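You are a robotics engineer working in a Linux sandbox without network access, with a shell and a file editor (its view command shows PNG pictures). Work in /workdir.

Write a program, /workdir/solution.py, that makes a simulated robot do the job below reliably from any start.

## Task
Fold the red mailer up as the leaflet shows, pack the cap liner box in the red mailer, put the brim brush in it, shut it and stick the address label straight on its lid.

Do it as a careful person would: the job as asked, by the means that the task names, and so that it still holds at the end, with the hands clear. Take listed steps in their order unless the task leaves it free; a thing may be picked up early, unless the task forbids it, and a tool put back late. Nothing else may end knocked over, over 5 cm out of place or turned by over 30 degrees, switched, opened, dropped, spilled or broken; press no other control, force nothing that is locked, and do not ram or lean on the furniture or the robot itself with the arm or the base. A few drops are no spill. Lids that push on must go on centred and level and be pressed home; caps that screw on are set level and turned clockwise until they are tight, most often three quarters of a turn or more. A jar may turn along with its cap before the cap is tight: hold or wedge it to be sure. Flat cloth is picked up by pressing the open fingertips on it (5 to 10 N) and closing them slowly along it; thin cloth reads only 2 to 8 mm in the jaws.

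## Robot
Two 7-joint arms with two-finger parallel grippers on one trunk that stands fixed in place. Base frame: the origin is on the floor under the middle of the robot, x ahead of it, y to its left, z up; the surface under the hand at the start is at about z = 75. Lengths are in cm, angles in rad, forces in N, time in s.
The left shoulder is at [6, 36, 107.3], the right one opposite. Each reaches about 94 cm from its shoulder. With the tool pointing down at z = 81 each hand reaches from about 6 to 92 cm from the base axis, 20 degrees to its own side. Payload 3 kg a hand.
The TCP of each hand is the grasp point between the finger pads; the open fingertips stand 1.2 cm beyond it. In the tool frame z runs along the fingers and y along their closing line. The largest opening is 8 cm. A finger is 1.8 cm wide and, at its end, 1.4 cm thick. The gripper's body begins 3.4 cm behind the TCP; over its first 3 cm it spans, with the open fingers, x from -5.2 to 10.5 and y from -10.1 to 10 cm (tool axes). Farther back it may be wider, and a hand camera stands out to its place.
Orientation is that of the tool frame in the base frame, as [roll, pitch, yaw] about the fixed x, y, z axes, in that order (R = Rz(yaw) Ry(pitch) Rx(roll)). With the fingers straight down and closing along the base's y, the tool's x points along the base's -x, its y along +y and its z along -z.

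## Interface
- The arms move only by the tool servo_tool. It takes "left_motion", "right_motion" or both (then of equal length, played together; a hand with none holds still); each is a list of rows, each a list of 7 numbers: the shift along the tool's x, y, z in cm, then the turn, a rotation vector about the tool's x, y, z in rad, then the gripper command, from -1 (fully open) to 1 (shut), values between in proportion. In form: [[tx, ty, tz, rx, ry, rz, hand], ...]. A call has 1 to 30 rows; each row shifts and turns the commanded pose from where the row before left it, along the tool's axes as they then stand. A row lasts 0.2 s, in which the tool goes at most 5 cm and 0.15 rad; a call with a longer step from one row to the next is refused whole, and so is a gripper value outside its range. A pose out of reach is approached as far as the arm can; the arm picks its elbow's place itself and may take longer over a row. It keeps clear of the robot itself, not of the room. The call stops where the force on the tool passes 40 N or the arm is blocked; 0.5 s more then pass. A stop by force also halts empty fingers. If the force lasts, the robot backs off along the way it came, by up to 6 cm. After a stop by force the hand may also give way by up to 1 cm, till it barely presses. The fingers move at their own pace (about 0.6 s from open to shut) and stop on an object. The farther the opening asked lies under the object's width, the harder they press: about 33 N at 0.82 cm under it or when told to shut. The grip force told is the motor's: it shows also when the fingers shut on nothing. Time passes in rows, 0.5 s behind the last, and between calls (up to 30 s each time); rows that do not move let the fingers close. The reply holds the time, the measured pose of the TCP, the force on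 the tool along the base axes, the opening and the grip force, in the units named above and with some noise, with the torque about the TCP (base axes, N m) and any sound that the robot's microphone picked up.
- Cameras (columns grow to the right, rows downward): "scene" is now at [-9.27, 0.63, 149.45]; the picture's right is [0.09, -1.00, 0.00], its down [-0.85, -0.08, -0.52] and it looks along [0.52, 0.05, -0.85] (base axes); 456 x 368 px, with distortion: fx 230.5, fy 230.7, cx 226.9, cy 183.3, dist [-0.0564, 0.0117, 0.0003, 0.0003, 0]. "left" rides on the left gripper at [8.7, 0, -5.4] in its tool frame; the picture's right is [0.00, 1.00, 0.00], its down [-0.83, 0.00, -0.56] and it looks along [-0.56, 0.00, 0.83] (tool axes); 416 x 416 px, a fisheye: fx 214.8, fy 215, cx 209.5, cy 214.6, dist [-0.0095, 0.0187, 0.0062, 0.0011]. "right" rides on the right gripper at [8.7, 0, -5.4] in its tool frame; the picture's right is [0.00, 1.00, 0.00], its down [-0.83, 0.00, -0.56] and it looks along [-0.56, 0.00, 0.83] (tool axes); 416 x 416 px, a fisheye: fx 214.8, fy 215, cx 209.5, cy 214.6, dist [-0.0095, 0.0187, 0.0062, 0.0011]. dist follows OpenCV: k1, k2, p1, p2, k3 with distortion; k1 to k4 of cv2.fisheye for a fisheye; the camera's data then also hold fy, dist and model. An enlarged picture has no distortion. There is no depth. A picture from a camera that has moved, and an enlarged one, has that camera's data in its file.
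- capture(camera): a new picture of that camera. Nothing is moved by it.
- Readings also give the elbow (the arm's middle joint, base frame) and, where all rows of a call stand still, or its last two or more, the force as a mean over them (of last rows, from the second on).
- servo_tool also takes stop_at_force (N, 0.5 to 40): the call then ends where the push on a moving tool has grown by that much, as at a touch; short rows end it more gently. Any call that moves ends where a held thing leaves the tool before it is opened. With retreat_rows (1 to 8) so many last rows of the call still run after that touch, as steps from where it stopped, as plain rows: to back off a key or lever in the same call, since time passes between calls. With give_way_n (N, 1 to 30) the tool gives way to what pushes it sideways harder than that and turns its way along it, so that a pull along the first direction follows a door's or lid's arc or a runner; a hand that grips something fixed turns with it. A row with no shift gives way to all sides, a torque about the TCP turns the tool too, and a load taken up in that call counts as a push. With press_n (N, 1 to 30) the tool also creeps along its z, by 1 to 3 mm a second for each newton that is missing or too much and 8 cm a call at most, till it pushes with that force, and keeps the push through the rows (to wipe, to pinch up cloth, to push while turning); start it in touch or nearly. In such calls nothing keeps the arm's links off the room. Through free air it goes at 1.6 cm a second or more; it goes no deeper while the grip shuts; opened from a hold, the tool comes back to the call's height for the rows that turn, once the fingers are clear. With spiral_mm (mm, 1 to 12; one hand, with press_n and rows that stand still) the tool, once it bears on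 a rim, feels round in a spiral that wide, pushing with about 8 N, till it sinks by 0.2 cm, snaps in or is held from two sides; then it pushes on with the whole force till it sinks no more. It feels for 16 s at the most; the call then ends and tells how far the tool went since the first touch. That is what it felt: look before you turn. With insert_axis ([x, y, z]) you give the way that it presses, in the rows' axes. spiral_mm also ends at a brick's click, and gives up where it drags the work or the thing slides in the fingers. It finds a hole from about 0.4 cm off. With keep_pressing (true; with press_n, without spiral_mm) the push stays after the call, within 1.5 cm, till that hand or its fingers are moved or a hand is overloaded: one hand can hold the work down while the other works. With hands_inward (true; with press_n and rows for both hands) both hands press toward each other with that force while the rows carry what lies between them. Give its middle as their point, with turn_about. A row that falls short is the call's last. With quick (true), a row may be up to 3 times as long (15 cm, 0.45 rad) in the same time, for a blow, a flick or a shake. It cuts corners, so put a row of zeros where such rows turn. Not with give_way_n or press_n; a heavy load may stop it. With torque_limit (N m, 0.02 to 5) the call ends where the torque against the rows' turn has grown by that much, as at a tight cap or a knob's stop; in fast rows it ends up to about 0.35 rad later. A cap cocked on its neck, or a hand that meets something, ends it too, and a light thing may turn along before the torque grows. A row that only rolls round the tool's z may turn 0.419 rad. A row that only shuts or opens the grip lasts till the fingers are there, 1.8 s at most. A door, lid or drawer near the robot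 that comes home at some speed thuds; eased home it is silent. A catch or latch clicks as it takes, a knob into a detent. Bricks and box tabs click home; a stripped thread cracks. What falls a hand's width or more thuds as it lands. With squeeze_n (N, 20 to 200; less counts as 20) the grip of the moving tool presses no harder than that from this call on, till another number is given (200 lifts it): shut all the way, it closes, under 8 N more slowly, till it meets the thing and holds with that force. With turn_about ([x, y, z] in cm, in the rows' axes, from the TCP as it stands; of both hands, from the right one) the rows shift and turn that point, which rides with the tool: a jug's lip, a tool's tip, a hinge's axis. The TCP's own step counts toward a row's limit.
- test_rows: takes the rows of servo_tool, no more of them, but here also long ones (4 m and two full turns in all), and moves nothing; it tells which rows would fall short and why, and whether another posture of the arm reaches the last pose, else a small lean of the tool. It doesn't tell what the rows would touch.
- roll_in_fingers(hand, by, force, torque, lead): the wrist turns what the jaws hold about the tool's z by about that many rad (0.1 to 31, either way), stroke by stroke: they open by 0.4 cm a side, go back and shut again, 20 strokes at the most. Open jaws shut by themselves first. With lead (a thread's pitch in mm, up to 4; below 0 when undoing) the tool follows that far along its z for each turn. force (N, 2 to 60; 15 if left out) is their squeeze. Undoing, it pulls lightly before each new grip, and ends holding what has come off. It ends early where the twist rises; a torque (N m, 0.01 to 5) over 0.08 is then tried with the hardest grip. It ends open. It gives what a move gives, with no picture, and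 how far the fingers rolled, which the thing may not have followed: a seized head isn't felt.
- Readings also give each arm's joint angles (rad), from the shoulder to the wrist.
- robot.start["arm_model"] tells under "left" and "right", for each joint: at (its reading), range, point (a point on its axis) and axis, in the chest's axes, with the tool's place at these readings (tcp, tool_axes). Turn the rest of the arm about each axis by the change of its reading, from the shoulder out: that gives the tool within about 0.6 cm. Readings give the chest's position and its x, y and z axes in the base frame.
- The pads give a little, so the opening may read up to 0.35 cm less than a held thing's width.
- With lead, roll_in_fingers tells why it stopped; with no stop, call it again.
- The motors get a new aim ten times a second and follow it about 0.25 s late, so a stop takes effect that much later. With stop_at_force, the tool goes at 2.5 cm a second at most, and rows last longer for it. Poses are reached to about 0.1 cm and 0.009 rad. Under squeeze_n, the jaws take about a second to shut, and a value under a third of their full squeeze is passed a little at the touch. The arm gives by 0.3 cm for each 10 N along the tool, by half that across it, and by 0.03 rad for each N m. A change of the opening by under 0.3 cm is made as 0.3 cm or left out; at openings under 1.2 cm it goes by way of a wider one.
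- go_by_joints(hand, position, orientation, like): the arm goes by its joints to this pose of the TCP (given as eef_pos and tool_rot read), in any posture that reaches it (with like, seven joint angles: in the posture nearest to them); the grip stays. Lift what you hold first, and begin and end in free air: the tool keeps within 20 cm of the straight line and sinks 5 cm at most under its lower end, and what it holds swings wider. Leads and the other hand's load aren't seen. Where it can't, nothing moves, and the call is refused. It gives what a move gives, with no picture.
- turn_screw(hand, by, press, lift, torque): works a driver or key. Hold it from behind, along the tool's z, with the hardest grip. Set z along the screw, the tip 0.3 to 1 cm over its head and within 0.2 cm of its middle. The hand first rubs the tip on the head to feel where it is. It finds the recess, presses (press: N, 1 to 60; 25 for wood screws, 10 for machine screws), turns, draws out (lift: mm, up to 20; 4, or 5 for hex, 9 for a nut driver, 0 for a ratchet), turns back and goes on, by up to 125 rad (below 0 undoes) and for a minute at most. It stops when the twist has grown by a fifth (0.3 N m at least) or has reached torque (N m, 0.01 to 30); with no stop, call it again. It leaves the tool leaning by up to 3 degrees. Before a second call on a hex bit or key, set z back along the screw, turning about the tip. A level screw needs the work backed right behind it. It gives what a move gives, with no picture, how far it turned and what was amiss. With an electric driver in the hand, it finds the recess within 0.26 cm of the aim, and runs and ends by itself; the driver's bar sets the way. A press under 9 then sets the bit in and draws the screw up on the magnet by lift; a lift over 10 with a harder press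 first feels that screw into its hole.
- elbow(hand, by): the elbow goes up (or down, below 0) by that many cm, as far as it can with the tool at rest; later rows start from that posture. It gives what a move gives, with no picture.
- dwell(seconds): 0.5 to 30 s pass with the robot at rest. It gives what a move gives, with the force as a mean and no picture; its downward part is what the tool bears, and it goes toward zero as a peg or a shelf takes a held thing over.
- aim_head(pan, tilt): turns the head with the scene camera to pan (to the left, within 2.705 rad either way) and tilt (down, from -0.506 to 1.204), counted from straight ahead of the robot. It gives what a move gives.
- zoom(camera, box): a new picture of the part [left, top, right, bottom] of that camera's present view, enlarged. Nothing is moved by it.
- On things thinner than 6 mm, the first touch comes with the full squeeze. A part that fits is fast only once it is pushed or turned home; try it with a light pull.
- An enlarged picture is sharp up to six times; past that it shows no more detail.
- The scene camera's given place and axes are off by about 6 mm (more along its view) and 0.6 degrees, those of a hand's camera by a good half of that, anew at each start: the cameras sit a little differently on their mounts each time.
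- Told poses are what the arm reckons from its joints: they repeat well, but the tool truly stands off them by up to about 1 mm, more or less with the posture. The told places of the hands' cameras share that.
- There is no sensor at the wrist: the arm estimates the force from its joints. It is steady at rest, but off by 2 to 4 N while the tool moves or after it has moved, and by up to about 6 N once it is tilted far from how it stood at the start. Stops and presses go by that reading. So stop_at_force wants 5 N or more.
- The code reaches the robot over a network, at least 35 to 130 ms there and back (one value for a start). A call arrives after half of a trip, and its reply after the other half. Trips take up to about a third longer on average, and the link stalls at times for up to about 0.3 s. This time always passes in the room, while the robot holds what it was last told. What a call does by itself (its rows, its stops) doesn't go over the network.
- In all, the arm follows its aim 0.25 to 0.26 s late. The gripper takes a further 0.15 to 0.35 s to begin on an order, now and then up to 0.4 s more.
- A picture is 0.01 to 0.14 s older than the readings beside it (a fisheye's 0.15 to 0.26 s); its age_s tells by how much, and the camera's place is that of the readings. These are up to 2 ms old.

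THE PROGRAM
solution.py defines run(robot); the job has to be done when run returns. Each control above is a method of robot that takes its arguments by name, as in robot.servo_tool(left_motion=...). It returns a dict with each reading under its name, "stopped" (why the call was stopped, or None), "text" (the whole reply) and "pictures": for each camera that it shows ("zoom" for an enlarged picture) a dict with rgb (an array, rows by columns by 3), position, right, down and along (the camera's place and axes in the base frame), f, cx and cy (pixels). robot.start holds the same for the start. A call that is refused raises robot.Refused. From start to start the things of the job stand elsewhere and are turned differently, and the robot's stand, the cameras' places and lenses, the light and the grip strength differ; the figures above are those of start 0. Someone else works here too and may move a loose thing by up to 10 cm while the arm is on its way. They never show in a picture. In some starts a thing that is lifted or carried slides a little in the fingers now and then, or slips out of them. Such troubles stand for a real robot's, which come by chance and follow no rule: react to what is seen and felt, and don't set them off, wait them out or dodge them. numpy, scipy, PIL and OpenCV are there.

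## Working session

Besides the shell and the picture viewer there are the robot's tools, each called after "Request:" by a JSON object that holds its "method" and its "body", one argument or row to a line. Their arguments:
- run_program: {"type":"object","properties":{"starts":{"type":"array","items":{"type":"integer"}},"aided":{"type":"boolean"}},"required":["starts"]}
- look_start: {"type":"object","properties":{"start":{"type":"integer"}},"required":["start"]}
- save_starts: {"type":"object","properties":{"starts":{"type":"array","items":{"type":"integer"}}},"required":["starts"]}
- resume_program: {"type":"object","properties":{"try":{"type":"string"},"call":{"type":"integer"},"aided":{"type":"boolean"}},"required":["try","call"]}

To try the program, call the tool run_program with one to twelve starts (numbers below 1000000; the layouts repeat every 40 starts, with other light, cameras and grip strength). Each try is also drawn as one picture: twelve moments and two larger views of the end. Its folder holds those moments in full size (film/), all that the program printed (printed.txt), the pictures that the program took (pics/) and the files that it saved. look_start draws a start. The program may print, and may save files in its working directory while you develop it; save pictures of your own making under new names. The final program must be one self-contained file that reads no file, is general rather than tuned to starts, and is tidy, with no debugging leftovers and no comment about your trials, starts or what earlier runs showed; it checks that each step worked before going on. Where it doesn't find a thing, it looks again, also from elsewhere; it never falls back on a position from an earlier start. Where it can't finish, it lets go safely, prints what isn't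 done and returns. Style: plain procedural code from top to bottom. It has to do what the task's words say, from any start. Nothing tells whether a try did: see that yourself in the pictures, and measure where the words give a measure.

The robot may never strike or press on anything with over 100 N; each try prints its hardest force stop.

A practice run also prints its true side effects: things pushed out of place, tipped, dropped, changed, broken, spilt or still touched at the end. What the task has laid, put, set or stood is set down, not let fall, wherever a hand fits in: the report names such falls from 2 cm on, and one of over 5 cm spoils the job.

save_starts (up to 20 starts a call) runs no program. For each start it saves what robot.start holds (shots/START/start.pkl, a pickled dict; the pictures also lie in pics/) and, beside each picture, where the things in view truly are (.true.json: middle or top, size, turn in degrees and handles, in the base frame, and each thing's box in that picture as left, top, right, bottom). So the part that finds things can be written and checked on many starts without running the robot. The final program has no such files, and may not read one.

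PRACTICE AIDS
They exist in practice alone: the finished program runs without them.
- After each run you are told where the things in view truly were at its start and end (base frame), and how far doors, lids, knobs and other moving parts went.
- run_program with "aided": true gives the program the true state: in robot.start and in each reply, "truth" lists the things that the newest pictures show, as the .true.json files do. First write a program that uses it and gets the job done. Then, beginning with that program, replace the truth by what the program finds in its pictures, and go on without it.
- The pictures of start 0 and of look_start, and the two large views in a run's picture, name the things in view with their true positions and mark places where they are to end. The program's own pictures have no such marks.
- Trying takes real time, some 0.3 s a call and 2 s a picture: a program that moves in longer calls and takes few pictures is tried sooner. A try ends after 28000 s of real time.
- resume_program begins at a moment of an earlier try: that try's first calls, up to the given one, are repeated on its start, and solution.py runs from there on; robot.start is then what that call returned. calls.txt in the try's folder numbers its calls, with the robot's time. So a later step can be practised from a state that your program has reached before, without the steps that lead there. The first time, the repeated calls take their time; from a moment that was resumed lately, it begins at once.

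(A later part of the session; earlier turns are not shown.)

```bash
cd /workdir; ls; ls dev; cat dev/lib.py
```

```text
__pycache__
callat
dev
last
lastn
lq
m.png
pics
runs
shots
shots.jpg
solution.py
start0
dr
dry.py
e1.py
e10.py
e11.py
e12.py
e13.py
e14.py
e2.py
e3.py
e4.py
e5.py
e6.py
e7.py
e8.py
e9.py
geo.py
lay.pkl
lay.py
lay0.png
lay1.png
laytab.py
lib.py
mk
ortho.png
reach.py
s1.py
s2.py
s3.py
sim.py
survey.py
t1.py
t2.py
t3.py
tq
ts
v1.py
v2.py
v3.py
import time, re
import cv2
import numpy as np
from scipy.spatial.transform import Rotation as Rot
from PIL import Image

S = {}
class Halt(Exception): pass
SIDES = ("left", "right")

def unit(v):
    v = np.asarray(v, float)
    return v / np.linalg.norm(v)

def rot(axis, deg):
    return Rot.from_rotvec(unit(axis) * np.radians(deg)).as_matrix()

def pose(p, R):
    T = np.eye(4); T[:3, :3] = R; T[:3, 3] = p
    return T

def axes(z, y):
    z = unit(z); y = np.asarray(y, float); y = unit(y - z * (y @ z))
    return np.column_stack([np.cross(y, z), y, z])

def note(r):
    S["last"] = r
    for line in r.get("text", "").split("\n"):
        if "click" in line or "thud" in line or "crack" in line: say("  >>", line[:100])
    for h in SIDES:
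        if h + "_eef_pos" in r:
            S[h] = pose(r[h + "_eef_pos"], Rot.from_euler("xyz", r[h + "_tool_rot"]).as_matrix())
    for t in r.get("truth", []) or []:
        S.setdefault("truth", {})[t["name"]] = t
    return r

def begin(robot):
    S["robot"] = robot
    note(robot.start)
    S["cmd"] = {h: S[h].copy() for h in SIDES}
    S["grip"] = {h: float(np.clip(1 - robot.start[h + "_width"] / 4, -1, 1)) if robot.start[h + "_gripper_force"] < 10 else 1.0 for h in SIDES}

def between(A, B, s):
    w = Rot.from_matrix(A[:3, :3].T @ B[:3, :3]).as_rotvec()
    return pose(A[:3, 3] + s * (B[:3, 3] - A[:3, 3]), A[:3, :3] @ Rot.from_rotvec(w * s).as_matrix())

def gap(A, B):
    return np.linalg.norm(A[:3, 3] - B[:3, 3]), Rot.from_matrix(A[:3, :3].T @ B[:3, :3]).magnitude()

def row(A, B, g):
    D = np.linalg.inv(A) @ B
    return [*map(float, D[:3, 3]), *map(float, Rot.from_matrix(D[:3, :3]).as_rotvec()), float(g)]

def move(left=None, right=None, step=3.0, turn=0.13, lgrip=None, rgrip=None, again=1, **kw):
    """ways: a pose, or a list of poses or (pose, opening) pairs"""
    ways = {}
    for h, w, g in (("left", left, lgrip), ("right", right, rgrip)):
        if g is not None:
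            S["grip"][h] = 1 - g / 4
            if w is None: w = S["cmd"][h]
        if w is not None:
            w = w if isinstance(w, list) else [w]
            ways[h] = []; g = S["grip"][h]
            for p in w:
                if isinstance(p, tuple): p, g = p[0], 1 - p[1] / 4
                ways[h].append((p, g))
    n = max(len(w) for w in ways.values())
    at = {h: (S['cmd'][h], S['grip'][h]) for h in ways}
    track = {h: [] for h in ways}
    for i in range(n):
        to = {h: w[min(i, len(w) - 1)] for h, w in ways.items()}
        k = max(max(int(np.ceil(max(gap(at[h][0], to[h][0])[0] / step, gap(at[h][0], to[h][0])[1] / turn) - 1e-6)) for h in ways), 1)
        for h in ways:
            track[h] += [(between(at[h][0], to[h][0], (j + 1) / k), at[h][1] + (to[h][1] - at[h][1]) * (j + 1) / k) for j in range(k)]
        at = to
    total = len(next(iter(track.values())))
    for i in range(0, total, 30):
        args = {}
        for h in ways:
            seq = [(S['cmd'][h], 0)] + track[h][i:i + 30]
            S['cmd'][h], S['grip'][h] = seq[-1]
            args[h + "_motion"] = [row(a[0], b[0], np.clip(b[1], -1, 1)) for a, b in zip(seq, seq[1:])]
        r = note(S["robot"].servo_tool(**args, **kw))
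        for h in ways:
            odd = [k for k in r if k.startswith(h + " hand")]
            for k in odd: say("  !!", k, r[k][:90])
            e, a = gap(S[h], S["cmd"][h]); f = np.linalg.norm(r[h + "_wrist_force"])
            drift = e > 0.14 + 0.033 * f or a > 0.02 + 0.004 * f
            if drift and not r["stopped"]: say(f"  drift {h} {fmt(S[h][:3,3]-S['cmd'][h][:3,3])} {a:.3f} f{f:.0f} t={r['time']}")
            if r["stopped"] or odd or drift or "press_n" in kw or "give_way_n" in kw:
                S["cmd"][h] = S[h].copy()
        if r["stopped"]:
            say("  stopped:", r["stopped"][:75], r["time"])
            if "stop_at_force" in kw or S.get("goon"): break
            if again == 0: log("STOP"); raise Halt
            k = re.search(r"row (\d+)", r["stopped"]); k = i + (int(k.group(1)) - 1 if k else 0)
            r2 = move(**{h: [(p, 4*(1 - g)) for p, g in track[h][k:]] for h in ways}, step=step, turn=turn, again=again - 1, **kw)
            r2["text"] += r["text"]
            return r2
    return r

def jump(h, T, like=None):
    kw = {} if like is None else {"like": list(map(float, like))}
    r = note(S["robot"].go_by_joints(hand=h, position=T[:3, 3].tolist(), orientation=Rot.from_matrix(T[:3, :3]).as_euler("xyz").tolist(), **kw))
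    S["cmd"][h] = T.copy()
    return r

def snap(cam, box=None):
    if box is None:
        return note(S["robot"].capture(camera=cam))["pictures"][cam]
    return note(S["robot"].zoom(camera=cam, box=[int(b) for b in box]))["pictures"]["zoom"]

def project(pic, P):
    P = np.asarray(P, float) - np.asarray(pic["position"])
    x, y, z = P @ np.asarray(pic["right"]), P @ np.asarray(pic["down"]), P @ np.asarray(pic["along"])
    if pic.get("model") == "fisheye":
        r = np.hypot(x, y) + 1e-9
        t = np.arctan2(r, z); k = pic["dist"]
        d = t * (1 + k[0] * t**2 + k[1] * t**4 + k[2] * t**6 + k[3] * t**8)
        u, v = d * x / r, d * y / r
    else:
        z = np.maximum(z, 1e-3)
        u, v = x / z, y / z
        if "dist" in pic:
            k1, k2, p1, p2, k3 = pic["dist"]
            q = np.minimum(u * u + v * v, 4)
            s = 1 + k1 * q + k2 * q * q + k3 * q**3
            u, v = u * s + 2 * p1 * u * v + p2 * (q + 2 * u * u), v * s + p1 * (q + 2 * v * v) + 2 * p2 * u * v
    return np.stack([pic["f"] * u + pic["cx"], pic.get("fy", pic["f"]) * v + pic["cy"]], -1)

def flat(pic, F, x0, x1, y0, y1, res, z=0.0):
    X, Y = np.meshgrid(np.arange(x0, x1, res), np.arange(y1, y0, -res))
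    P = np.stack([X, Y, np.full_like(X, z)], -1) @ F[:3, :3].T + F[:3, 3]
    uv = project(pic, P).astype(np.float32)
    return cv2.remap(np.ascontiguousarray(pic["rgb"]), uv[..., 0], uv[..., 1], cv2.INTER_LINEAR)

def zoom_at(cam, pic, P, half):
    u, v = project(pic, P)
    H, W = pic["rgb"].shape[:2]
    u = np.clip(u, half, W - half); v = np.clip(v, half, H - half)
    return snap(cam, [u - half, v - half, u + half, v + half])

def true_frame():
    m = S["truth"]["red mailer"]
    return pose([m["centre"][0], m["centre"][1], 75.0], rot([0, 0, 1], m["yaw"]))

DOWN = axes([0, 0, -1], [0, 1, 0])
def save(name, im):
    Image.fromarray(np.ascontiguousarray(im)).save(name)
def fmt(v, n=2):
    return np.round(np.asarray(v, float), n).tolist()

SHORT = {"front wall":"F","back wall":"B","lid":"lid","tuck flap":"tuck","left lid wing":"Lw","right lid wing":"Rw",
 "left front ear":"LFe","right front ear":"RFe","left back ear":"LBe","right back ear":"RBe","left outer wall":"Lo","left wall top":"Lt",
 "left inner wall":"Li","right outer wall":"Ro","right wall top":"Rt","right inner wall":"Ri"}
def angles():
    t = {x["name"]: x for x in S["last"].get("truth", []) or []}
    s = " ".join(f"{v}={t['red mailer '+k]['now']:.0f}" for k, v in SHORT.items() if "red mailer " + k in t and abs(t['red mailer '+k]['now'])>=0.5)
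    m = t.get("red mailer")
    return (f"@{m['centre']} {m['yaw']} t{m.get('tilt')} " if m else "") + s
def log(tag, hands=SIDES):
    r = S["last"]; Fi = np.linalg.inv(S["F"])
    s = f"[{tag}] t={r.get('time')} "
    for h in hands:
        if h + "_eef_pos" in r:
            tip = Fi @ S[h] @ [0, 0, 1.2, 1]
            s += f"{h[0].upper()} tip{fmt(tip[:3])} f{fmt(Fi[:3,:3] @ r[h + '_wrist_force'],1)} w{r[h+'_width']} "+(f"q{fmt(r[h+'_joint angles'],1)} " if S.get('q') and h+'_joint angles' in r else '')
    for k in r:
        if "reach" in k or "sound" in k or "heard" in k: s += f" <{k}: {r[k]}>"
    say(s + angles())
FILM = []
def shot(tag, P=(0, 3, 3), half=32, cam="scene"):
    if cam == "scene" and "scenepic" in S: pic = S["scenepic"]
    else:
        pic = snap(cam)
        if cam == "scene": S["scenepic"] = pic
    z = zoom_at(cam, pic, (S["F"] @ [*P, 1])[:3], half) if half else pic
    im = cv2.resize(np.ascontiguousarray(z["rgb"]), (456, 373))
    im = np.clip(im * (110 / np.median(im)), 0, 255).astype(np.uint8)
    cv2.putText(im, tag, (4, 16), 0, 0.55, (255, 255, 0), 1, cv2.LINE_AA)
    FILM.append(im)
    say(f"   shot {tag}: {angles()}")
    n = min(4, len(FILM)); ims = FILM + [np.zeros_like(im)] * (-len(FILM) % n)
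    save("shots.jpg", np.vstack([np.hstack(ims[i:i + n]) for i in range(0, len(ims), n)]))
def tool(tip, z, y):
    """tool pose from the fingertips' place and the tool axes in the mailer's frame"""
    R = axes(z, y)
    return S["F"] @ pose(np.asarray(tip, float) - 1.2 * R[:, 2], R)

def say(*a):
    with open("log.txt", "a") as f: print(*a, file=f)
def hold(h, n=8):
    r = move(**{h: [S["cmd"][h]] * 6}, press_n=n, keep_pressing=True)
    return r
def C(h): return S["cmd"][h]
def low(R):
    """how far the shut fingers' lowest corner lies below the middle of their tips (R: tool axes, z up)"""
    return 0.75 * abs(R[2, 0]) + 1.35 * abs(R[2, 1])
def ang(n): return S['truth']['red mailer '+n]['now']
def press_pose(x,y,z,ya,depth,w=0):
    R=axes(z,ya); l=0.75*abs(R[2,0])+(w/2+1.35)*abs(R[2,1])
    return tool([x,y,0.3+l-depth],z,ya)
def sind(a): return np.sin(np.radians(a))
def cosd(a): return np.cos(np.radians(a))
def up(T,d):
    T=T.copy(); T[2,3]+=d; return T
def along(T,d):
    T=T.copy(); T[:3,3]+=d*T[:3,2]; return T
def shift(T,v):
    T=T.copy(); T[:3,3]+=S['F'][:3,:3]@np.array(v,float); return T
def lift_off(h,d=8):
    move(**{h:[up(C(h),0.4),up(C(h),0.9),up(C(h),1.8),up(C(h),d)]})
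def drag_to(h,x,y):
    F0=true_frame(); F1=pose([x,y,75],rot([0,0,1],-90))
    S['F']=F0; P=lambda d: press_pose(0,3,[0,0,-1],[-1,0,0],d)
    move(**{h:[P(-8),P(-0.7)]}); move(**{h:[P(0.2)]},step=0.3); move(**{h:[C(h)]*2},press_n=15); log('drag0',[h])
    T=C(h).copy(); S['F']=F1; G=P(0); G[2,3]=T[2,3]; move(**{h:G},step=0.6,turn=0.05,press_n=15); log('drag1',[h])
    lift_off(h)
def W(a,r,x,off=0,t=None):  # tool along a front wall at angle a, tips r from the hinge; camera to the right
    t=90-a if t is None else t
    zz=np.array([0,sind(t),-cosd(t)]); u=np.array([0,cosd(t),sind(t)])
    return tool(np.array([x,-4.9-r*cosd(a),0.15+r*sind(a)])+off*u,zz,-u)
def crease(a0,top,r,x):
    def Q(a,t,w): return W(a,r,x,0,t),w
    way=[(W(a,r,x),0) for a in np.linspace(a0,125,8)]
    for s in np.linspace(0,1,8)[1:]:
        a=125+(top-125)*s; t=-35+30*s; g=a-90+t
        w=0.5+(6.1-r)*sind(g)+1.0*s
        T=shift(W(a,r,x,w/2,t),0.15*np.array([0,-sind(a),-cosd(a)]))
        way.append((T,w))
    move(right=way+[way[-1]]*5,step=1); log(f'crease{top}',['right'])
    out=[(shift(W(a,r+(top-a)*0.03,x,w/2+0.5,-5),0.15*np.array([0,-sind(a),-cosd(a)])),w+1) for a in np.linspace(top,top-50,6)]
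    move(right=out+[up(out[-1][0],5)],step=0.7); log('rel',['right'])
def repinch(r,x):
    S['F']=true_frame(); a=ang('front wall')
    move(right=[W(a,8.5,x),W(a,r,x)],rgrip=3); move(right=[C('right')]*2,rgrip=0); log('pinch',['right'])
    return a

def run(robot):
    begin(robot)
    try: main()
    except Halt: pass
def chain(tag, h='left'):
    a, b, c = (ang(f'{h} {n}') for n in ('outer wall', 'wall top', 'inner wall')); r = S['last']; Fi = np.linalg.inv(S['F'])
    p = np.array([8.32, 0.15]) + sum(l*np.array([cosd(t), sind(t)]) for l, t in ((6.11, a), (0.67, a+b), (6.05, a+b+c)))
    m = S['truth']['red mailer']
    say(f"[{tag}] t={r['time']} o{a} t{b} i{c} sum{a+b+c:.1f} end{fmt(p)} tip{fmt((Fi @ S[h] @ [0,0,1.2,1])[:3])} f{fmt(Fi[:3,:3] @ r[h+'_wrist_force'],0)} w{r[h+'_width']} g{r[h+'_gripper_force']} F{ang('front wall')} B{ang('back wall')} z{m['centre'][2]} tl{m.get('tilt')}")
```

```bash
cd /workdir; cat dev/s2.py
```

```text
def other(h): return 'right' if h == 'left' else 'left'
def sg(h): return 1 if h == 'right' else -1
def wait(t): note(S['robot'].dwell(seconds=t))
def look(): S['F'] = true_frame()
def travel(h, T, w, lift=6, via=()):
    """over to T by way of a height, turning with the camera outward"""
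    A = C(h); z = max(A[2, 3], T[2, 3]) + lift
    way = [up(A, z - A[2, 3]), *via]
    if gap(A, T)[1] > 1.9:
        way.append(pose([*((A[:2, 3] + T[:2, 3]) / 2), z], axes([0, 0, -1], [-sg(h), 0, 0])))
    move(**{h: [(p, w) for p in way + [up(T, z - T[2, 3]), T]]}, step=4.5, turn=0.148)
def press(h, x, y, lean, w, depth=0.8):
    s = sg(h)
    H = lambda d: press_pose(x, y, [-lean*s, 0, -1], [0, -s, 0], d)
    travel(h, H(-0.6), w, 3); move(**{h: H(depth)}, step=0.3); log('hold', [h])
def front():
    look()
    def at(a):
        w=np.interp(a,[0,30,60],[5.6,3.6,1.6])
        return along(W(a,6.1,5.5,w/2-0.15,30),np.interp(a,[30,60],[2.0,2.5])),w
    out=shift(at(0)[0],[0,-2.5,0])
    press('left', -6, 4.3, 0.3, 8, 0.7)
    move(right=[up(out,8),out],rgrip=5.6); move(right=[out,at(-3)])
    move(right=[at(b) for b in range(0,66,5)],step=1)
    move(right=[(W(62,3.6,5.5),1.6)]); move(right=[W(62,3.6,5.5)]*2,rgrip=0); log('pinch', ['right'])
def pitched(T, p):
    H = S['F'] @ pose([0, 4.9, 0.15], np.eye(3))
    return H @ pose([0, 0, 0], rot([1, 0, 0], -p)) @ np.linalg.inv(H) @ T
def lean(T, t):
    """turned about the closing axis through the fingertips, wrist going toward the camera's side"""
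    return T @ pose([0, 0, 1.2], rot([0, 1, 0], -t)) @ pose([0, 0, -1.2], np.eye(3))
def swing(top):
    lift_off('left', 2.5); press('left', -10, 16.2, 0.36, 1.5, 0.65)
    P = lambda p: pitched(W(max(62 - p, 20), 3.6, 5.5), p)
    way = [P(p) for p in np.linspace(0, top, 13)]
    move(right=way + [way[-1]], step=1.5); log('swing')
    move(right=[P(p) for p in np.linspace(top, 0.55*top, 6)], step=1.5); log('swung', [])
    lift_off('left', 3); move(left=[shift(C('left'), [-5, 0, 16]), tool([-17, 18, 24], [0, 0, -1], [0, 1, 0])], step=4)
    move(right=[P(p) for p in np.linspace(0.55*top, 0, 7)], step=1.5); log('down', ['right'])
    move(right=[W(b, 3.6, 5.5) for b in np.linspace(62, 108, 6)], step=1.5); log('Ftop', ['right']); move(right=[W(b, 3.6, 5.5) for b in np.linspace(108, 60, 6)], step=1.5)
    move(right=[C('right')]*2, rgrip=3); move(right=along(C('right'), -5)); log('let go', [])
def post(y, z, cam, lean=0, x=1.5):
    """long axis along X; (y,z) is the leading lower edge; cam=+1: camera to the rear, pushing to the front"""
    zz = np.array([0, -cam*sind(lean), -cosd(lean)]); xx = np.array([0, cam*cosd(lean), -sind(lean)])
    return tool(np.array([x, y, z]) + 0.85*xx, zz, np.cross(zz, xx))
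def on_wall(a, r, s, lean=0):
    """s=-1 front, +1 back"""
    give = np.interp(a, [100, 140], [0, 0.15])
    return post(s*(4.9 + r*cosd(a) + 0.15*sind(a)), 0.15 + r*sind(a) - 0.15*cosd(a) - give, s, lean)
def crease_front(top):
    way = [post(-11, 3.6, -1), post(-8, 4.4, -1), post(-6, 5.5, -1)] + [on_wall(a, np.interp(a, [90, 130, 157], [5.5, 5, 5]), -1) for a in np.linspace(90, top, 10)]
    travel('left', way[0], 7, 0, [shift(way[0], [-8, -1, 8])])
    move(left=way + [way[-1]], step=1); log('F'); wait(6)
    move(left=way[:2:-1] + [post(-8, 5.5, -1), post(-8, 14, -1, 0, -6)], step=1.5); log('Frel', [])
    move(left=[tool([-14, 5, 20], [0, 0, -1], [0, 1, 0])], step=4)
def crease_back(top):
    arc = lambda a, r=18.5: post(4.9 + r*cosd(a), r*sind(a), 1, np.interp(a, [20, 60, 100, 135], [12, 20, 20, 0]), -0.5)
    way = [arc(a) for a in np.linspace(30, 118, 10)]
    start = post(24.3, 9.3, 1, 12, -0.5)
    move(left=[shift(start, [-8, 0, 13]), shift(start, [0, 0, 8]), start], lgrip=7, step=4, turn=0.148)
    move(left=way, step=3); log('B', ['left'])
    low = [on_wall(a, 5.2, 1, np.interp(a, [110, 135], [10, 0])) for a in np.linspace(112, top, 7)]
    move(left=[arc(116, 12), low[0]], step=2); log('slid', ['left'])
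    move(left=low, step=1); log('Btop'); wait(4)
    move(left=low[::-1] + [arc(108, 12), arc(100), arc(85), post(14, 18, 1, 20, -0.5), post(15, 25, 1, 5, -4)], step=2); log('Brel', [])
    move(left=tool([-16, 5, 24], [0, 0, -1], [0, 1, 0]), step=4)
def part1():
    slide_to(flat_frame(S['edge'] + 7.5, S['bl'] + 24)); front(); swing(104)
def part2():
    look(); press('right', 17.5, 0, 0.36, 7, 0.75); crease_front(149); crease_back(149); lift_off('right', 3)
def at_front(s, a, r=4.1):
    t = 90 - a; T = tool([5.5*s, -4.9 - r*cosd(a), 0.15 + r*sind(a)], [0, sind(t), -cosd(t)], [0, -s*cosd(t), -s*sind(t)])
    return lean(T, S.get('lean', 20))
def grab_front(h, a, to=90, down=0.2):
    s = sg(h)
    travel(h, at_front(s, a, 8), 3.5, 3); move(**{h: at_front(s, a)}); move(**{h: [(C(h), 0)]*3})
    move(**{h: [at_front(s, b) for b in np.linspace(a, to, 3)] + [up(at_front(s, to), -down)]}, step=1); log('grab', [h])
def let_go(h):
    move(**{h: [(C(h), 3)]}); move(**{h: along(C(h), -5)})
def carry(h, x, y, yaw=-90):
    F1 = pose([x, y, 75], rot([0, 0, 1], yaw)); G = F1 @ np.linalg.inv(S['F']) @ C(h)
    move(**{h: [up(C(h), 0.8), up(G, 0.8), G]}, step=1.5); S['F'] = F1; log('carried', [h])
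def park(h, z=20):
    s = sg(h)
    move(**{h: [up(C(h), 4), tool([20*s, -6, z], [0, 0, -1], [0, -s, 0])]}, step=4, turn=0.148)
def finger(s, tip, t, az, w):
    """the inner finger's end at tip; tool leaning out to side s by t, turned toward the front by az, camera on the low side"""
    d = np.array([s*cosd(az), -sind(az), 0]); across = np.array([s*sind(az), cosd(az), 0])
    return tool(tip + across*(w/2 + 0.7), -d*sind(t) - [0, 0, cosd(t)], [d[1], -d[0], 0]), w
def ears(h, B, F=90, top=146, dwell=4):
    s = sg(h)
    def at(a, e, r, z, W):   # e=+1 back ear, -1 front ear
        g = np.interp(a, [0, 90], [1.1, 1.15])
        return rot([1, 0, 0], e*(W - 90)) @ [s*(8 + r*cosd(a) + g*sind(a)), e*(g*cosd(a) - r*sind(a)), z] + [0, e*4.9, 0.15]
    A = np.linspace(-20, top, 13); I = lambda a, v: np.interp(a, [-12, 5, 20, 35, 50, 70, 100, 130], v)
    way = [finger(s, at(a, -1, 3.3, 3.2, F), 5, 90, 8) for a in A]
    travel(h, shift(way[0][0], [2*s, 0, 0]), 8, 4)
    move(**{h: way}, step=1.5); log('front ear', [h]); wait(dwell)
    move(**{h: way[-2:-6:-1] + [shift(way[-6][0], [3*s, 0, 1])]}, step=1.5); log('rel', [])
    way = [finger(s, at(a, 1, I(a, [3.8, 3.8, 3.8, 3.7, 3.5, 3.3, 3.3, 3.3]), I(a, [4, 4, 4, 4, 3.9, 3.7, 3.4, 3.2]), B), I(a, [40, 39, 36, 33, 29, 25, 22, 20]), I(a, [33, 50, 62, 75, 85, 90, 90, 90]), 8) for a in A]
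    move(**{h: [(shift(way[0][0], [2.6*s, -5, 1.5]), 8), shift(way[0][0], [2.6*s, 0, 0.5])]}, step=3); log('ear0', [h])
    move(**{h: way[:5]}, step=1.5); log('ear45', [h])
    move(**{h: way[5:]}, step=1.5); log('back ear', [h]); wait(dwell)
    move(**{h: way[-2:-6:-1] + [shift(way[-6][0], [4*s, -1, 1])]}, step=1.5); log('rel', [])
def jaw(s, x, z, w, t=0, y=-1.2, f=1):
    """closing along X, camera to the front, leaning out by t; (x, z): the pad's end of the inner (f=1) or outer (f=-1) finger"""
    u = np.array([s*cosd(t), 0, -sind(t)])
    return tool(np.array([s*x, y, z]) + f*u*w/2, [-s*sind(t), 0, -cosd(t)], -s*u), w
def raise_side(h, top, lift=5.5):
    s = sg(h); o = other(h)
    P = lambda x, z, t=40, w=8: jaw(s, x, z, w, t, -1.2, -1)
    travel(h, P(23, 4)[0], 8, 3); held = C(o).copy()
    move(**{h: [P(23, 1.25)], o: up(held, lift)}, step=1.2); log('lifted')
    move(**{h: [P(19.9, 1.25)]}, step=1.5); move(**{o: held}, step=1); log('under', [h])
    def Q(a):
        t = np.interp(a, [45, 88], [40, 8]); c = np.interp(a, [12, 45, 70], [1.5, 1.5, 2.2])
        return P(8.32 + 12.75*cosd(a) - c*sind(t), 0.15 + 12.75*sind(a) - c*cosd(t), t, np.interp(a, [45, 88], [8, 4]))
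    move(**{h: [Q(a) for a in np.linspace(12, top, 9)]}, step=2); log('raised', [h])
    low = 0.55*top - 16
    move(**{h: [Q(a) for a in np.linspace(top, low + 6, 5)] + [(shift(Q(low)[0], [3*s, 0, 0]), 8)]}, step=2.5); log('rest', [])
def roll(h, a):
    s = sg(h); P = lambda x, z, t=0: jaw(s, x, z, 8, t)
    z = np.clip(12.7*sind(a) - 2.0, 1.2, 4.6)
    travel(h, P(23.5, z, 15)[0], 8, 2)
    move(**{h: [P(19.7, z, 15), P(19, 5.3, 15), P(17.5, 7, 15), P(15, 8.3, 10), P(12, 9, 5), P(9, 9.3), P(7, 9.0)]}, step=1.5); log('up', [h])
    move(**{h: [P(5.5, 8.2), P(4.8, 6.5)]}, step=1); log('over', [h])
    move(**{h: [jaw(s, 4.6, 5, 7), jaw(s, 5, 3.6, 5), jaw(s, 5.8, 3.2, 2.7)]}, step=0.7); log('cage', [h])
def push_back(h):
    s = sg(h); T = lambda y, z, w: (tool([4.5*s, y, z], [0, 0, -1], [0, -s, 0]), w)
    A = C(h); move(**{h: [(shift(up(A, 100 - A[2, 3]), [0, 3, 0]), 8), T(10.5, 24, 8), T(10.5, 17.5, 8)]}, step=4, turn=0.148)
    move(**{h: [T(5, 18, 4), T(2.0, 18, 4)]}, step=1.5); log('pushed', [])
    move(**{h: [T(6.5, 18, 8), T(6.5, 24, 8), (tool([20*s, 0, 22], [0, 0, -1], [0, -s, 0]), 8)]}, step=3); log('left it', [])
def click(h):
    s = sg(h); Q = lambda z, w: (jaw(s, 7.75, z, 0)[0], w); heard = False
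    move(**{h: [Q(2.5, 2.5), Q(2.4, 1.3)]}, step=0.4)
    for w, hard in ((1.02, 1.4), (0.96, 1.3), (1.06, 1.25)):
        move(**{h: [Q(2.25, 1.6)]*2}); S['grip'][h] = 1 - w/4; move(**{h: [C(h)]*3}); chain('shut', h)
        r = move(**{h: [Q(hard, w)]*4}, step=0.15); chain('press', h); heard |= 'click' in r['text']
        if heard: break
        move(**{h: [Q(2.25, w)]}, step=0.3)
    move(**{h: [Q(2.2, 1.3), Q(2.6, 3.5), Q(9, 3.5)]}, step=1.5); chain('open', h)
    return heard
def chain(tag, h='left'):
    a, b, c = (ang(f'{h} {n}') for n in ('outer wall', 'wall top', 'inner wall')); r = S['last']; Fi = np.linalg.inv(S['F'])
    p = np.array([8.32, 0.15]) + sum(l*np.array([cosd(t), sind(t)]) for l, t in ((6.11, a), (0.67, a+b), (6.05, a+b+c)))
    say(f"[{tag}] t={r['time']} {fmt([a,b,c],1)} end{fmt(p)} tip{fmt((Fi @ S[h] @ [0,0,1.2,1])[:3])} f{fmt(Fi[:3,:3] @ r[h+'_wrist_force'],0)} w{r[h+'_width']} F{ang('front wall'):.1f} B{ang('back wall'):.1f}")
def at_tuck(s, B, lid, r=3.0):
    d = lambda a: np.array([0, cosd(a), sind(a)]); p = np.array([3.5*s, 4.9, 0.15]) + 6.1*d(B) + (9.46 + r)*d(B + lid)
    return lean(tool(p + [0.7*s, 0, 0], -d(B + lid), s*d(B + lid + 90)), 25)
def hold_tuck(h, B, lid):
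    s = sg(h); T = at_tuck(s, B, lid)
    A = C(h); move(**{h: [(up(A, 5), 7), shift(up(A, 26 + 75 - A[2, 3]), [3*s, 0, 0]), along(T, -6), T]}, step=4, turn=0.148); move(**{h: [(T, 0)]*4}); log('tuck', [h])
def drop_tuck(h):
    s = sg(h)
    move(**{h: [(C(h), 6)]}); move(**{h: [along(C(h), -5), tool([20*s, -2, 25], [0, 0, -1], [0, -s, 0])]}, step=4)
def side(h, at, top):
    look(); grab_front(other(h), ang('front wall')); look(); carry(other(h), *at); look()
    ears(h, ang('back wall')); raise_side(h, top)
def w1(): side('right', (max(S['edge'] + 6.5, 46), S['bl'] + 32), 55); park('right'); let_go('left'); park('left')
def w2():
    side('left', (max(S['edge'] + 6.5, 52), S['bl'] + 17), 70); push_back('left'); roll('left', ang('left outer wall'))
    move(right=[up(at_front(1, 87), -0.1)])
    return click('left')
def w2b():
    let_go('right'); look(); log('free', []); B, lid = ang('back wall'), ang('lid'); hold_tuck('right', B, lid)
    move(right=[at_tuck(1, b, lid) for b in np.linspace(B, 92, 4)], step=1); log('pushed'); look()
    return click('left')
def w3():
    park('left'); look(); carry('right', max(S['edge'] + 6.5, 50), S['bl'] + 28); let_go('right'); park('right')
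    look(); hold_tuck('left', ang('back wall'), ang('lid')); look()
    roll('right', ang('right outer wall')); click('right'); park('right'); drop_tuck('left')
def ang(n): return S['truth'].get('red mailer '+n, {'now': 6})['now']

def flat_frame(x, y, yaw=-90): return pose([x, y, 75], rot([0, 0, 1], yaw))
SHOULDER = {'left': np.array([6, 36]), 'right': np.array([6, -36])}
def in_corner(h, F, mid, corner, play=0.4):
    x, y = corner; out = mid[:3, :3].T @ [0, -sg(h), 0]
    k = int(abs(out[1]) > abs(out[0])); cam = np.eye(3)[k]*np.sign(out[k]); half = np.array([0.9, 1.35])[::1 - 2*k]
    p = np.array([x, y]) + np.sign([x, y])*(half + play)
    return F @ pose([*p, 1.2 + S.get('ztip', 0.1)], axes([0, 0, -1], np.cross([0, 0, -1], cam)))
def slide_to(goal):
    for attempt in range(7):
        look(); F = S['F']; e, a = gap(F, goal); log('at', [])
        if abs(F[0, 3] - goal[0, 3]) < 0.9 and e < 1.6 and a < 0.1: return True
        plans = []
        for part in (1, 0.7, 0.5, 0.35, 0.2):
            G = between(F, goal, part); G[:3, 3] = goal[:3, 3]; mid = between(F, G, 0.5)
            for pair in (((-12.55, 5.07), (12.55, -5.07)), ((12.55, 5.07), (-12.55, -5.07)), ((-7.2, 19.9), (12.55, -5.07)), ((7.2, 19.9), (-12.55, -5.07))):
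                for l, r in (pair, pair[::-1]):
                    ways = {h: [in_corner(h, between(F, G, u), mid, c) for u in np.linspace(0, 1, 7)] for h, c in zip(SIDES, (l, r))}
                    far = max(np.linalg.norm(T[:2, 3] - SHOULDER[h]) for h in SIDES for T in ways[h])
                    apart = min(p[1, 3] - q[1, 3] for p, q in zip(*ways.values()))
                    tips = np.array([(T @ [*p, 0, 1])[:2] for T in ways['left'] for p in ((11.5, 0), (0, 10.5), (0, -10.5))])
                    over = max(np.minimum(tips[:, 0] - S['edge'] - 16, tips[:, 1] - S['bl'] - 47).max(), 0)
                    plans.append((part - 0.2*over - 0.5*max(far - 77, 0) - 0.1*max(12 - apart, 0) + 0.001*(apart - far) - 0.03*(max(l[1], r[1]) > 10), ways, l, r, part, far, apart))
        best = max(plans, key=lambda p: p[0]); ways = best[1]; say('plan', best[2:5], fmt(best[5:], 0))
        move(**{h: [(up(ways[h][0], d), 0) for d in (8, 1.5, 0.7, 0.35, 0.15, 0)] for h in SIDES}, step=4, turn=0.148)
        move(**ways, step=1.2, turn=0.08)
        move(**{h: up(C(h), 6) for h in SIDES})
```

```bash
cd /workdir; cat dev/s3.py; cat dev/e14.py; cat dev/laytab.py; cat dev/mk; cat last lq lastn callat
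```

```text
def lid_frame(a, B=89):
    """X along the hinge, y along the lid, z its inner normal"""
    return pose([0, 4.9 + 6.1*cosd(B), 0.15 + 6.1*sind(B)], rot([1, 0, 0], B + a))
def on_lid(a, tip, z, y):
    L = lid_frame(a); return tool((L @ [*tip, 1])[:3], L[:3, :3] @ z, L[:3, :3] @ y)
def hold_wall(h, y=-1.2, z=3.2, t=0):
    s = sg(h); Q = lambda d, w: (along(lean(jaw(s, 7.98, z, 0, 0, y)[0], t), -d), w)
    travel(h, Q(5, 4)[0], 4, 3); move(**{h: [Q(0, 4)]}, step=1.5); move(**{h: [Q(0, 0)]*4}); move(**{h: [(up(C(h), -0.1), 0)]}); log('wall', [h])
def tuck_pose(s, lid, tuck, r=3.5, x=3.2, t=22):
    d = lambda a: np.array([0, cosd(a), sind(a)])
    return lean(on_lid(lid, [x*s, 9.46, 0] + r*d(tuck), -d(tuck), s*d(tuck + 90)), t)
def pinch_tuck(h, lid, tuck, **kw):
    T = tuck_pose(sg(h), lid, tuck, **kw)
    travel(h, along(T, -5), 6, 3); move(**{h: T}); move(**{h: [(T, 0)]*4}); log('tuck', [h])
def leave(h, w=5, d=5):
    move(**{h: [(C(h), w)]}); move(**{h: along(C(h), -d)})
def tuck_point(lid, tuck, r):
    return (lid_frame(lid) @ [0, 9.46 + r*cosd(tuck) + 0.15*sind(tuck), r*sind(tuck) - 0.15*cosd(tuck), 1])[1:3]
def lid_back():
    lean_on('right'); pinch_tuck('left', ang('lid'), 0)
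    move(left=[tuck_pose(-1, -b, b) for b in np.linspace(0, 110, 12)], step=1.5); log('back')
    move(left=[tuck_pose(-1, -b, b) for b in np.linspace(110, 62, 6)], step=1.5); leave('left'); log('left it', [])
def crease_wing(h, lid, top=158):
    s = sg(h)
    def at(w, r=4.0):
        n = np.array([s*sind(w), 0, -cosd(w)])
        t = np.interp(w, [30, 100], [45, 35]); R = rot([1, 0, 0], np.interp(w, [-10, 40, 150], [0, 15, 28])) @ axes([-s*sind(t), -cosd(t), 0], [-1, 0, 0])
        return on_lid(lid, [s*(7.2 + r*cosd(w)), 5.6, r*sind(w)] + n*(0.15 + 0.85*abs(n @ R[:, 0]) + 1.3*abs(n @ R[:, 1])), R[:, 2], R[:, 1])
    way = [at(w) for w in np.linspace(-25, top, 13)]
    travel(h, shift(way[0], [3*s, 0, 3]), 0, 4); log('w0')
    move(**{h: way[:5]}, step=1.2); log('w36'); move(**{h: way[5:9]}, step=1.2); log('w97'); move(**{h: way[9:]}, step=1.2); log('wing'); wait(4)
    move(**{h: way[:5:-1] + [shift(way[6], [4*s, 0, 3])]}, step=1.5); log('rel', [])
def wings(top=158):
    look(); lid = ang('lid'); crease_wing('right', lid, top)
    leave('left'); look(); pinch_tuck('right', lid, 0); crease_wing('left', lid, top)
    leave('right'); park('right'); park('left'); look(); log('wings', [])
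def lean_on(h, depth=0.7, t=40):
    s = sg(h); T = tool([8.47*s, 0.3, 6.41], [-s*sind(t), 0, -cosd(t)], [0, -s, 0])
    travel(h, up(T, 1), 5, 3); move(**{h: [up(T, 0.2)]}); move(**{h: [up(T, -depth)]}, step=0.2); log('hold', [h])
def straddle(p, t, w, off, x=0.0):
    """closing along Y, leaning to the front by t; p: the point off in front of the front pad's end"""
    e = np.array([0, cosd(t), sind(t)])
    return tool(np.array([x, *p]) + (off + w/2)*e, [0, sind(t), -cosd(t)], e), w
def shut(lid, tuck):
    look(); lean_on('right')
    def on_tuck(a, th, r, t, w=None):
        p = tuck_point(a, th, r)
        if w is None: w = (r*sind(th) - 0.15*cosd(th) + 0.15)/cosd(a - 1 - t)
        return straddle(p, t, w, 1.35 if a + th < 90 + t else 0)
    def on_top(a, u, t, w, down=0):
        return straddle((lid_frame(a) @ [0, u, -0.15, 1])[1:3] - [0, down], t, w, -w)
    way = [on_tuck(a, th, r, t, w) for a, th, r, t, w in ((lid, tuck - 25, 4.6, -15, 3), (lid, tuck, 4.6, -15, 3), (-48, 72, 4.6, -15, 3), (-35, 82, 4.6, -15, 3), (-20, 86, 4.6, -15, 3.5), (-8, 86, 3.3, -15, 5), (8, 90, 3.3, -15, 5))]
    travel('left', way[0][0], 3, 5)
    move(left=way[:4], step=1.2); log('l-35'); move(left=way[4:], step=1.2); log('l8')
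    move(left=[on_tuck(*k) for k in ((22, 98, 3.3, -8), (34, 108, 3.3, 0), (45, 116, 3.3, 8))], step=1); log('l45')
    move(left=[on_tuck(*k) for k in ((52, 116, 3.3, 10), (58, 115, 3.3, 12), (65, 112, 3.2, 15))], step=0.7); log('l65')
    move(left=[on_top(67, 4.7, 12, 7), on_top(74, 4.7, 5, 7.5)], step=0.7); log('l74')
    move(left=[on_top(a, 4.7, 0, 7.5) for a in (80, 85, 90)], step=0.3); log('l90')
    move(left=[on_top(92, 4.7, 0, 7.5, 0.3)], step=0.2); log('press')
    move(left=up(C('left'), 6), step=1.5); log('up')
def thing(name):
    t = S['truth'][name]; F = pose([*t['centre'][:2], t['foot_top_z'][0]], rot([0, 0, 1], t['yaw']))
    return F if F[1, 0] < 0 else F @ pose([0, 0, 0], rot([0, 0, 1], 180))
def pack(name, width, end, slant, tilt, off, z0):
    G = thing(name); F = S['F']
    R = rot([1, 0, 0], tilt) @ axes([-sind(slant), 0, -cosd(slant)], [0, -1, 0]); w = width + 2.0
    z = 0.25 + (w/2 + 1.35)*sind(tilt) + 0.9*sind(slant)
    T = G @ pose(np.array([end, -off, max(z, 0.7)]) - 1.2*R[:, 2], R)
    travel('right', along(T, -9), w, 2); move(right=T, step=1.5); log('at', ['right'])
    r = move(right=[(T, 0)]*6, squeeze_n=20); say('grip', r['right_width'], r['right_gripper_force'], S['truth'].get(name))
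    move(right=along(T, -9), step=2); say(S['truth'].get(name))
    P = lambda d: along(tool([end, 0.35, z0], [0, sind(7), -cosd(7)], [0, -1, 0]), -d)
    travel('right', P(8), 0, 1); shot('over', (0, 0, 5), 24); move(right=P(0), step=1); log('down', ['right']); say(S['truth'].get(name)); shot('in', (0, 0, 5), 24); say(S['truth'].get(name))
    move(right=[(P(0), width + 0.6)]*4); move(right=P(9), step=1.5); log('out', ['right']); shot('out', cam='right', half=0); say(S['truth'].get(name))
def main():
    S['edge']=35; S['bl']=-1.9
    note(S['robot'].capture(camera='scene')); look()
    pack('cap liner box', 4.5, 3.6, 20, 8, 0.5, 4.0); pack('brim brush', 3.2, 0, 0, 0, 0, 2.9)
    park('right'); look(); log('packed', [])
    shut(ang('lid'), ang('tuck flap')); park('left'); shot('shut', (0, 0, 6), 24); lift_off('right'); park('right'); wait(10); shot('end', (0, 0, 6), 24)
LAY = [(61.0, 16.4, 40.0, 60.8, -14.9, -86.0), (60.9, 20.9, 45.0, 68.1, -10.3, -74.0), (63.2, 31.0, 45.0, 67.7, -2.6, -84.0), (49.7, 20.3, 35.0, 57.8, -9.0, -84.0), (54.1, 22.5, 40.0, 58.1, -12.3, -90.0), (55.2, 20.4, 40.0, 63.2, -14.5, -77.0), (59.9, 22.1, 40.0, 64.2, -11.0, 85.0), (67.1, 25.5, 50.0, 72.8, -7.9, -82.0), (59.4, 11.0, 45.0, 64.5, -27.9, -84.0), (62.3, 19.3, 45.0, 69.6, -9.2, -91.0), (56.0, 16.2, 45.0, 68.9, -18.3, -85.0), (62.9, 29.5, 50.0, 74.2, -3.5, -85.0), (54.5, 14.4, 40.0, 61.0, -18.8, -74.0), (55.5, 21.4, 45.0, 57.2, -20.3, 179.0), (56.4, 24.1, 45.0, 67.1, -5.1, -91.0), (62.4, 25.9, 50.0, 72.0, -6.6, -80.0), (61.6, 15.0, 45.0, 64.9, -19.2, -93.0), (58.3, 14.5, 40.0, 62.0, -19.9, -91.0), (52.1, 23.6, 35.0, 54.1, -9.9, -87.0), (65.5, 15.6, 50.0, 73.8, -16.5, -92.0), (56.0, 14.3, 45.0, 67.6, -17.7, -91.0), (66.3, 10.9, 50.0, 75.3, -21.3, -101.0), (48.9, 15.1, 35.0, 57.3, -16.5, -82.0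), (53.1, 20.2, 40.0, 59.1, -15.0, -93.0), (51.2, 18.6, 35.0, 56.3, -17.0, -90.0), (54.7, 5.4, 40.0, 64.4, -23.1, -93.0), (59.1, 19.3, 45.0, 69.3, -12.7, -84.0), (57.8, 26.4, 40.0, 61.7, -4.0, -83.0), (44.8, 5.6, 35.0, 56.0, -28.4, -94.0), (56.1, 30.8, 40.0, 60.8, -4.1, -79.0), (56.1, 10.9, 35.0, 58.6, -21.1, -80.0), (47.6, 28.2, 35.0, 55.0, -8.8, -88.0), (57.0, 14.2, 40.0, 62.1, -20.3, -72.0), (63.9, 7.2, 50.0, 74.1, -25.1, -94.0), (62.5, 24.2, 50.0, 71.0, -11.2, -85.0), (62.6, 17.8, 45.0, 63.2, -15.8, -89.0), (56.3, 17.3, 45.0, 63.9, -17.5, 90.0), (56.9, 17.1, 40.0, 62.9, -16.7, -101.0), (59.4, 13.7, 40.0, 61.4, -19.3, -92.0), (53.1, 14.1, 35.0, 44.7, -27.8, 178.0)]
def layout():
    m = S['truth']['red mailer']['centre']; r = min(LAY, key=lambda r: np.hypot(r[0]-m[0], r[1]-m[1]))
    S['edge'] = r[2]; S['board'] = pose([r[3], r[4], 75], rot([0, 0, 1], r[5]))
    c = np.array([(S['board'] @ [i*7.5, j*16.5, 0, 1])[:2] for i in (-1, 1) for j in (-1, 1)]); c = c[np.argsort(-c[:, 1])[:2]]; c = c[np.argsort(c[:, 0])]
    S['bl'] = float(max(np.interp([r[2] + 1, r[2] + 19], c[:, 0], c[:, 1])))
    say('layout', LAY.index(r), 'edge', r[2], 'bl', round(S['bl'], 1))
#!/bin/bash
cd /workdir/dev; cat lib.py "$@" > ../solution.py; python3 -m py_compile ../solution.py
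#!/bin/bash
# last [from-tag]
d=$(ls -d /workdir/runs/* | tail -1); echo $d; if [ -n "$1" ]; then tail -n $1 $d/log.txt; else cat $d/log.txt; fi; cp $d/shots.jpg /workdir/shots.jpg 2>/dev/null; tail -1 $d/calls.txt | cut -c1-40; date +%T
#!/bin/bash
/workdir/last $1 | sed -E 's/ (L|R)(Fe|Be|o|t|i)=[0-9]+//g'
#!/bin/bash
# lastn N [grep pattern]
for d in $(ls -d /workdir/runs/* | tail -$1); do echo "== $(basename $d) $(tail -1 $d/calls.txt | cut -c1-14)"; grep -E "${2:-.}" $d/log.txt; done; date +%T
#!/bin/bash
# callat RUN TIME...
d=$(ls -d /workdir/runs/$1*); shift; for t in "$@"; do grep " $t s " $d/calls.txt | cut -c1-40; done
```

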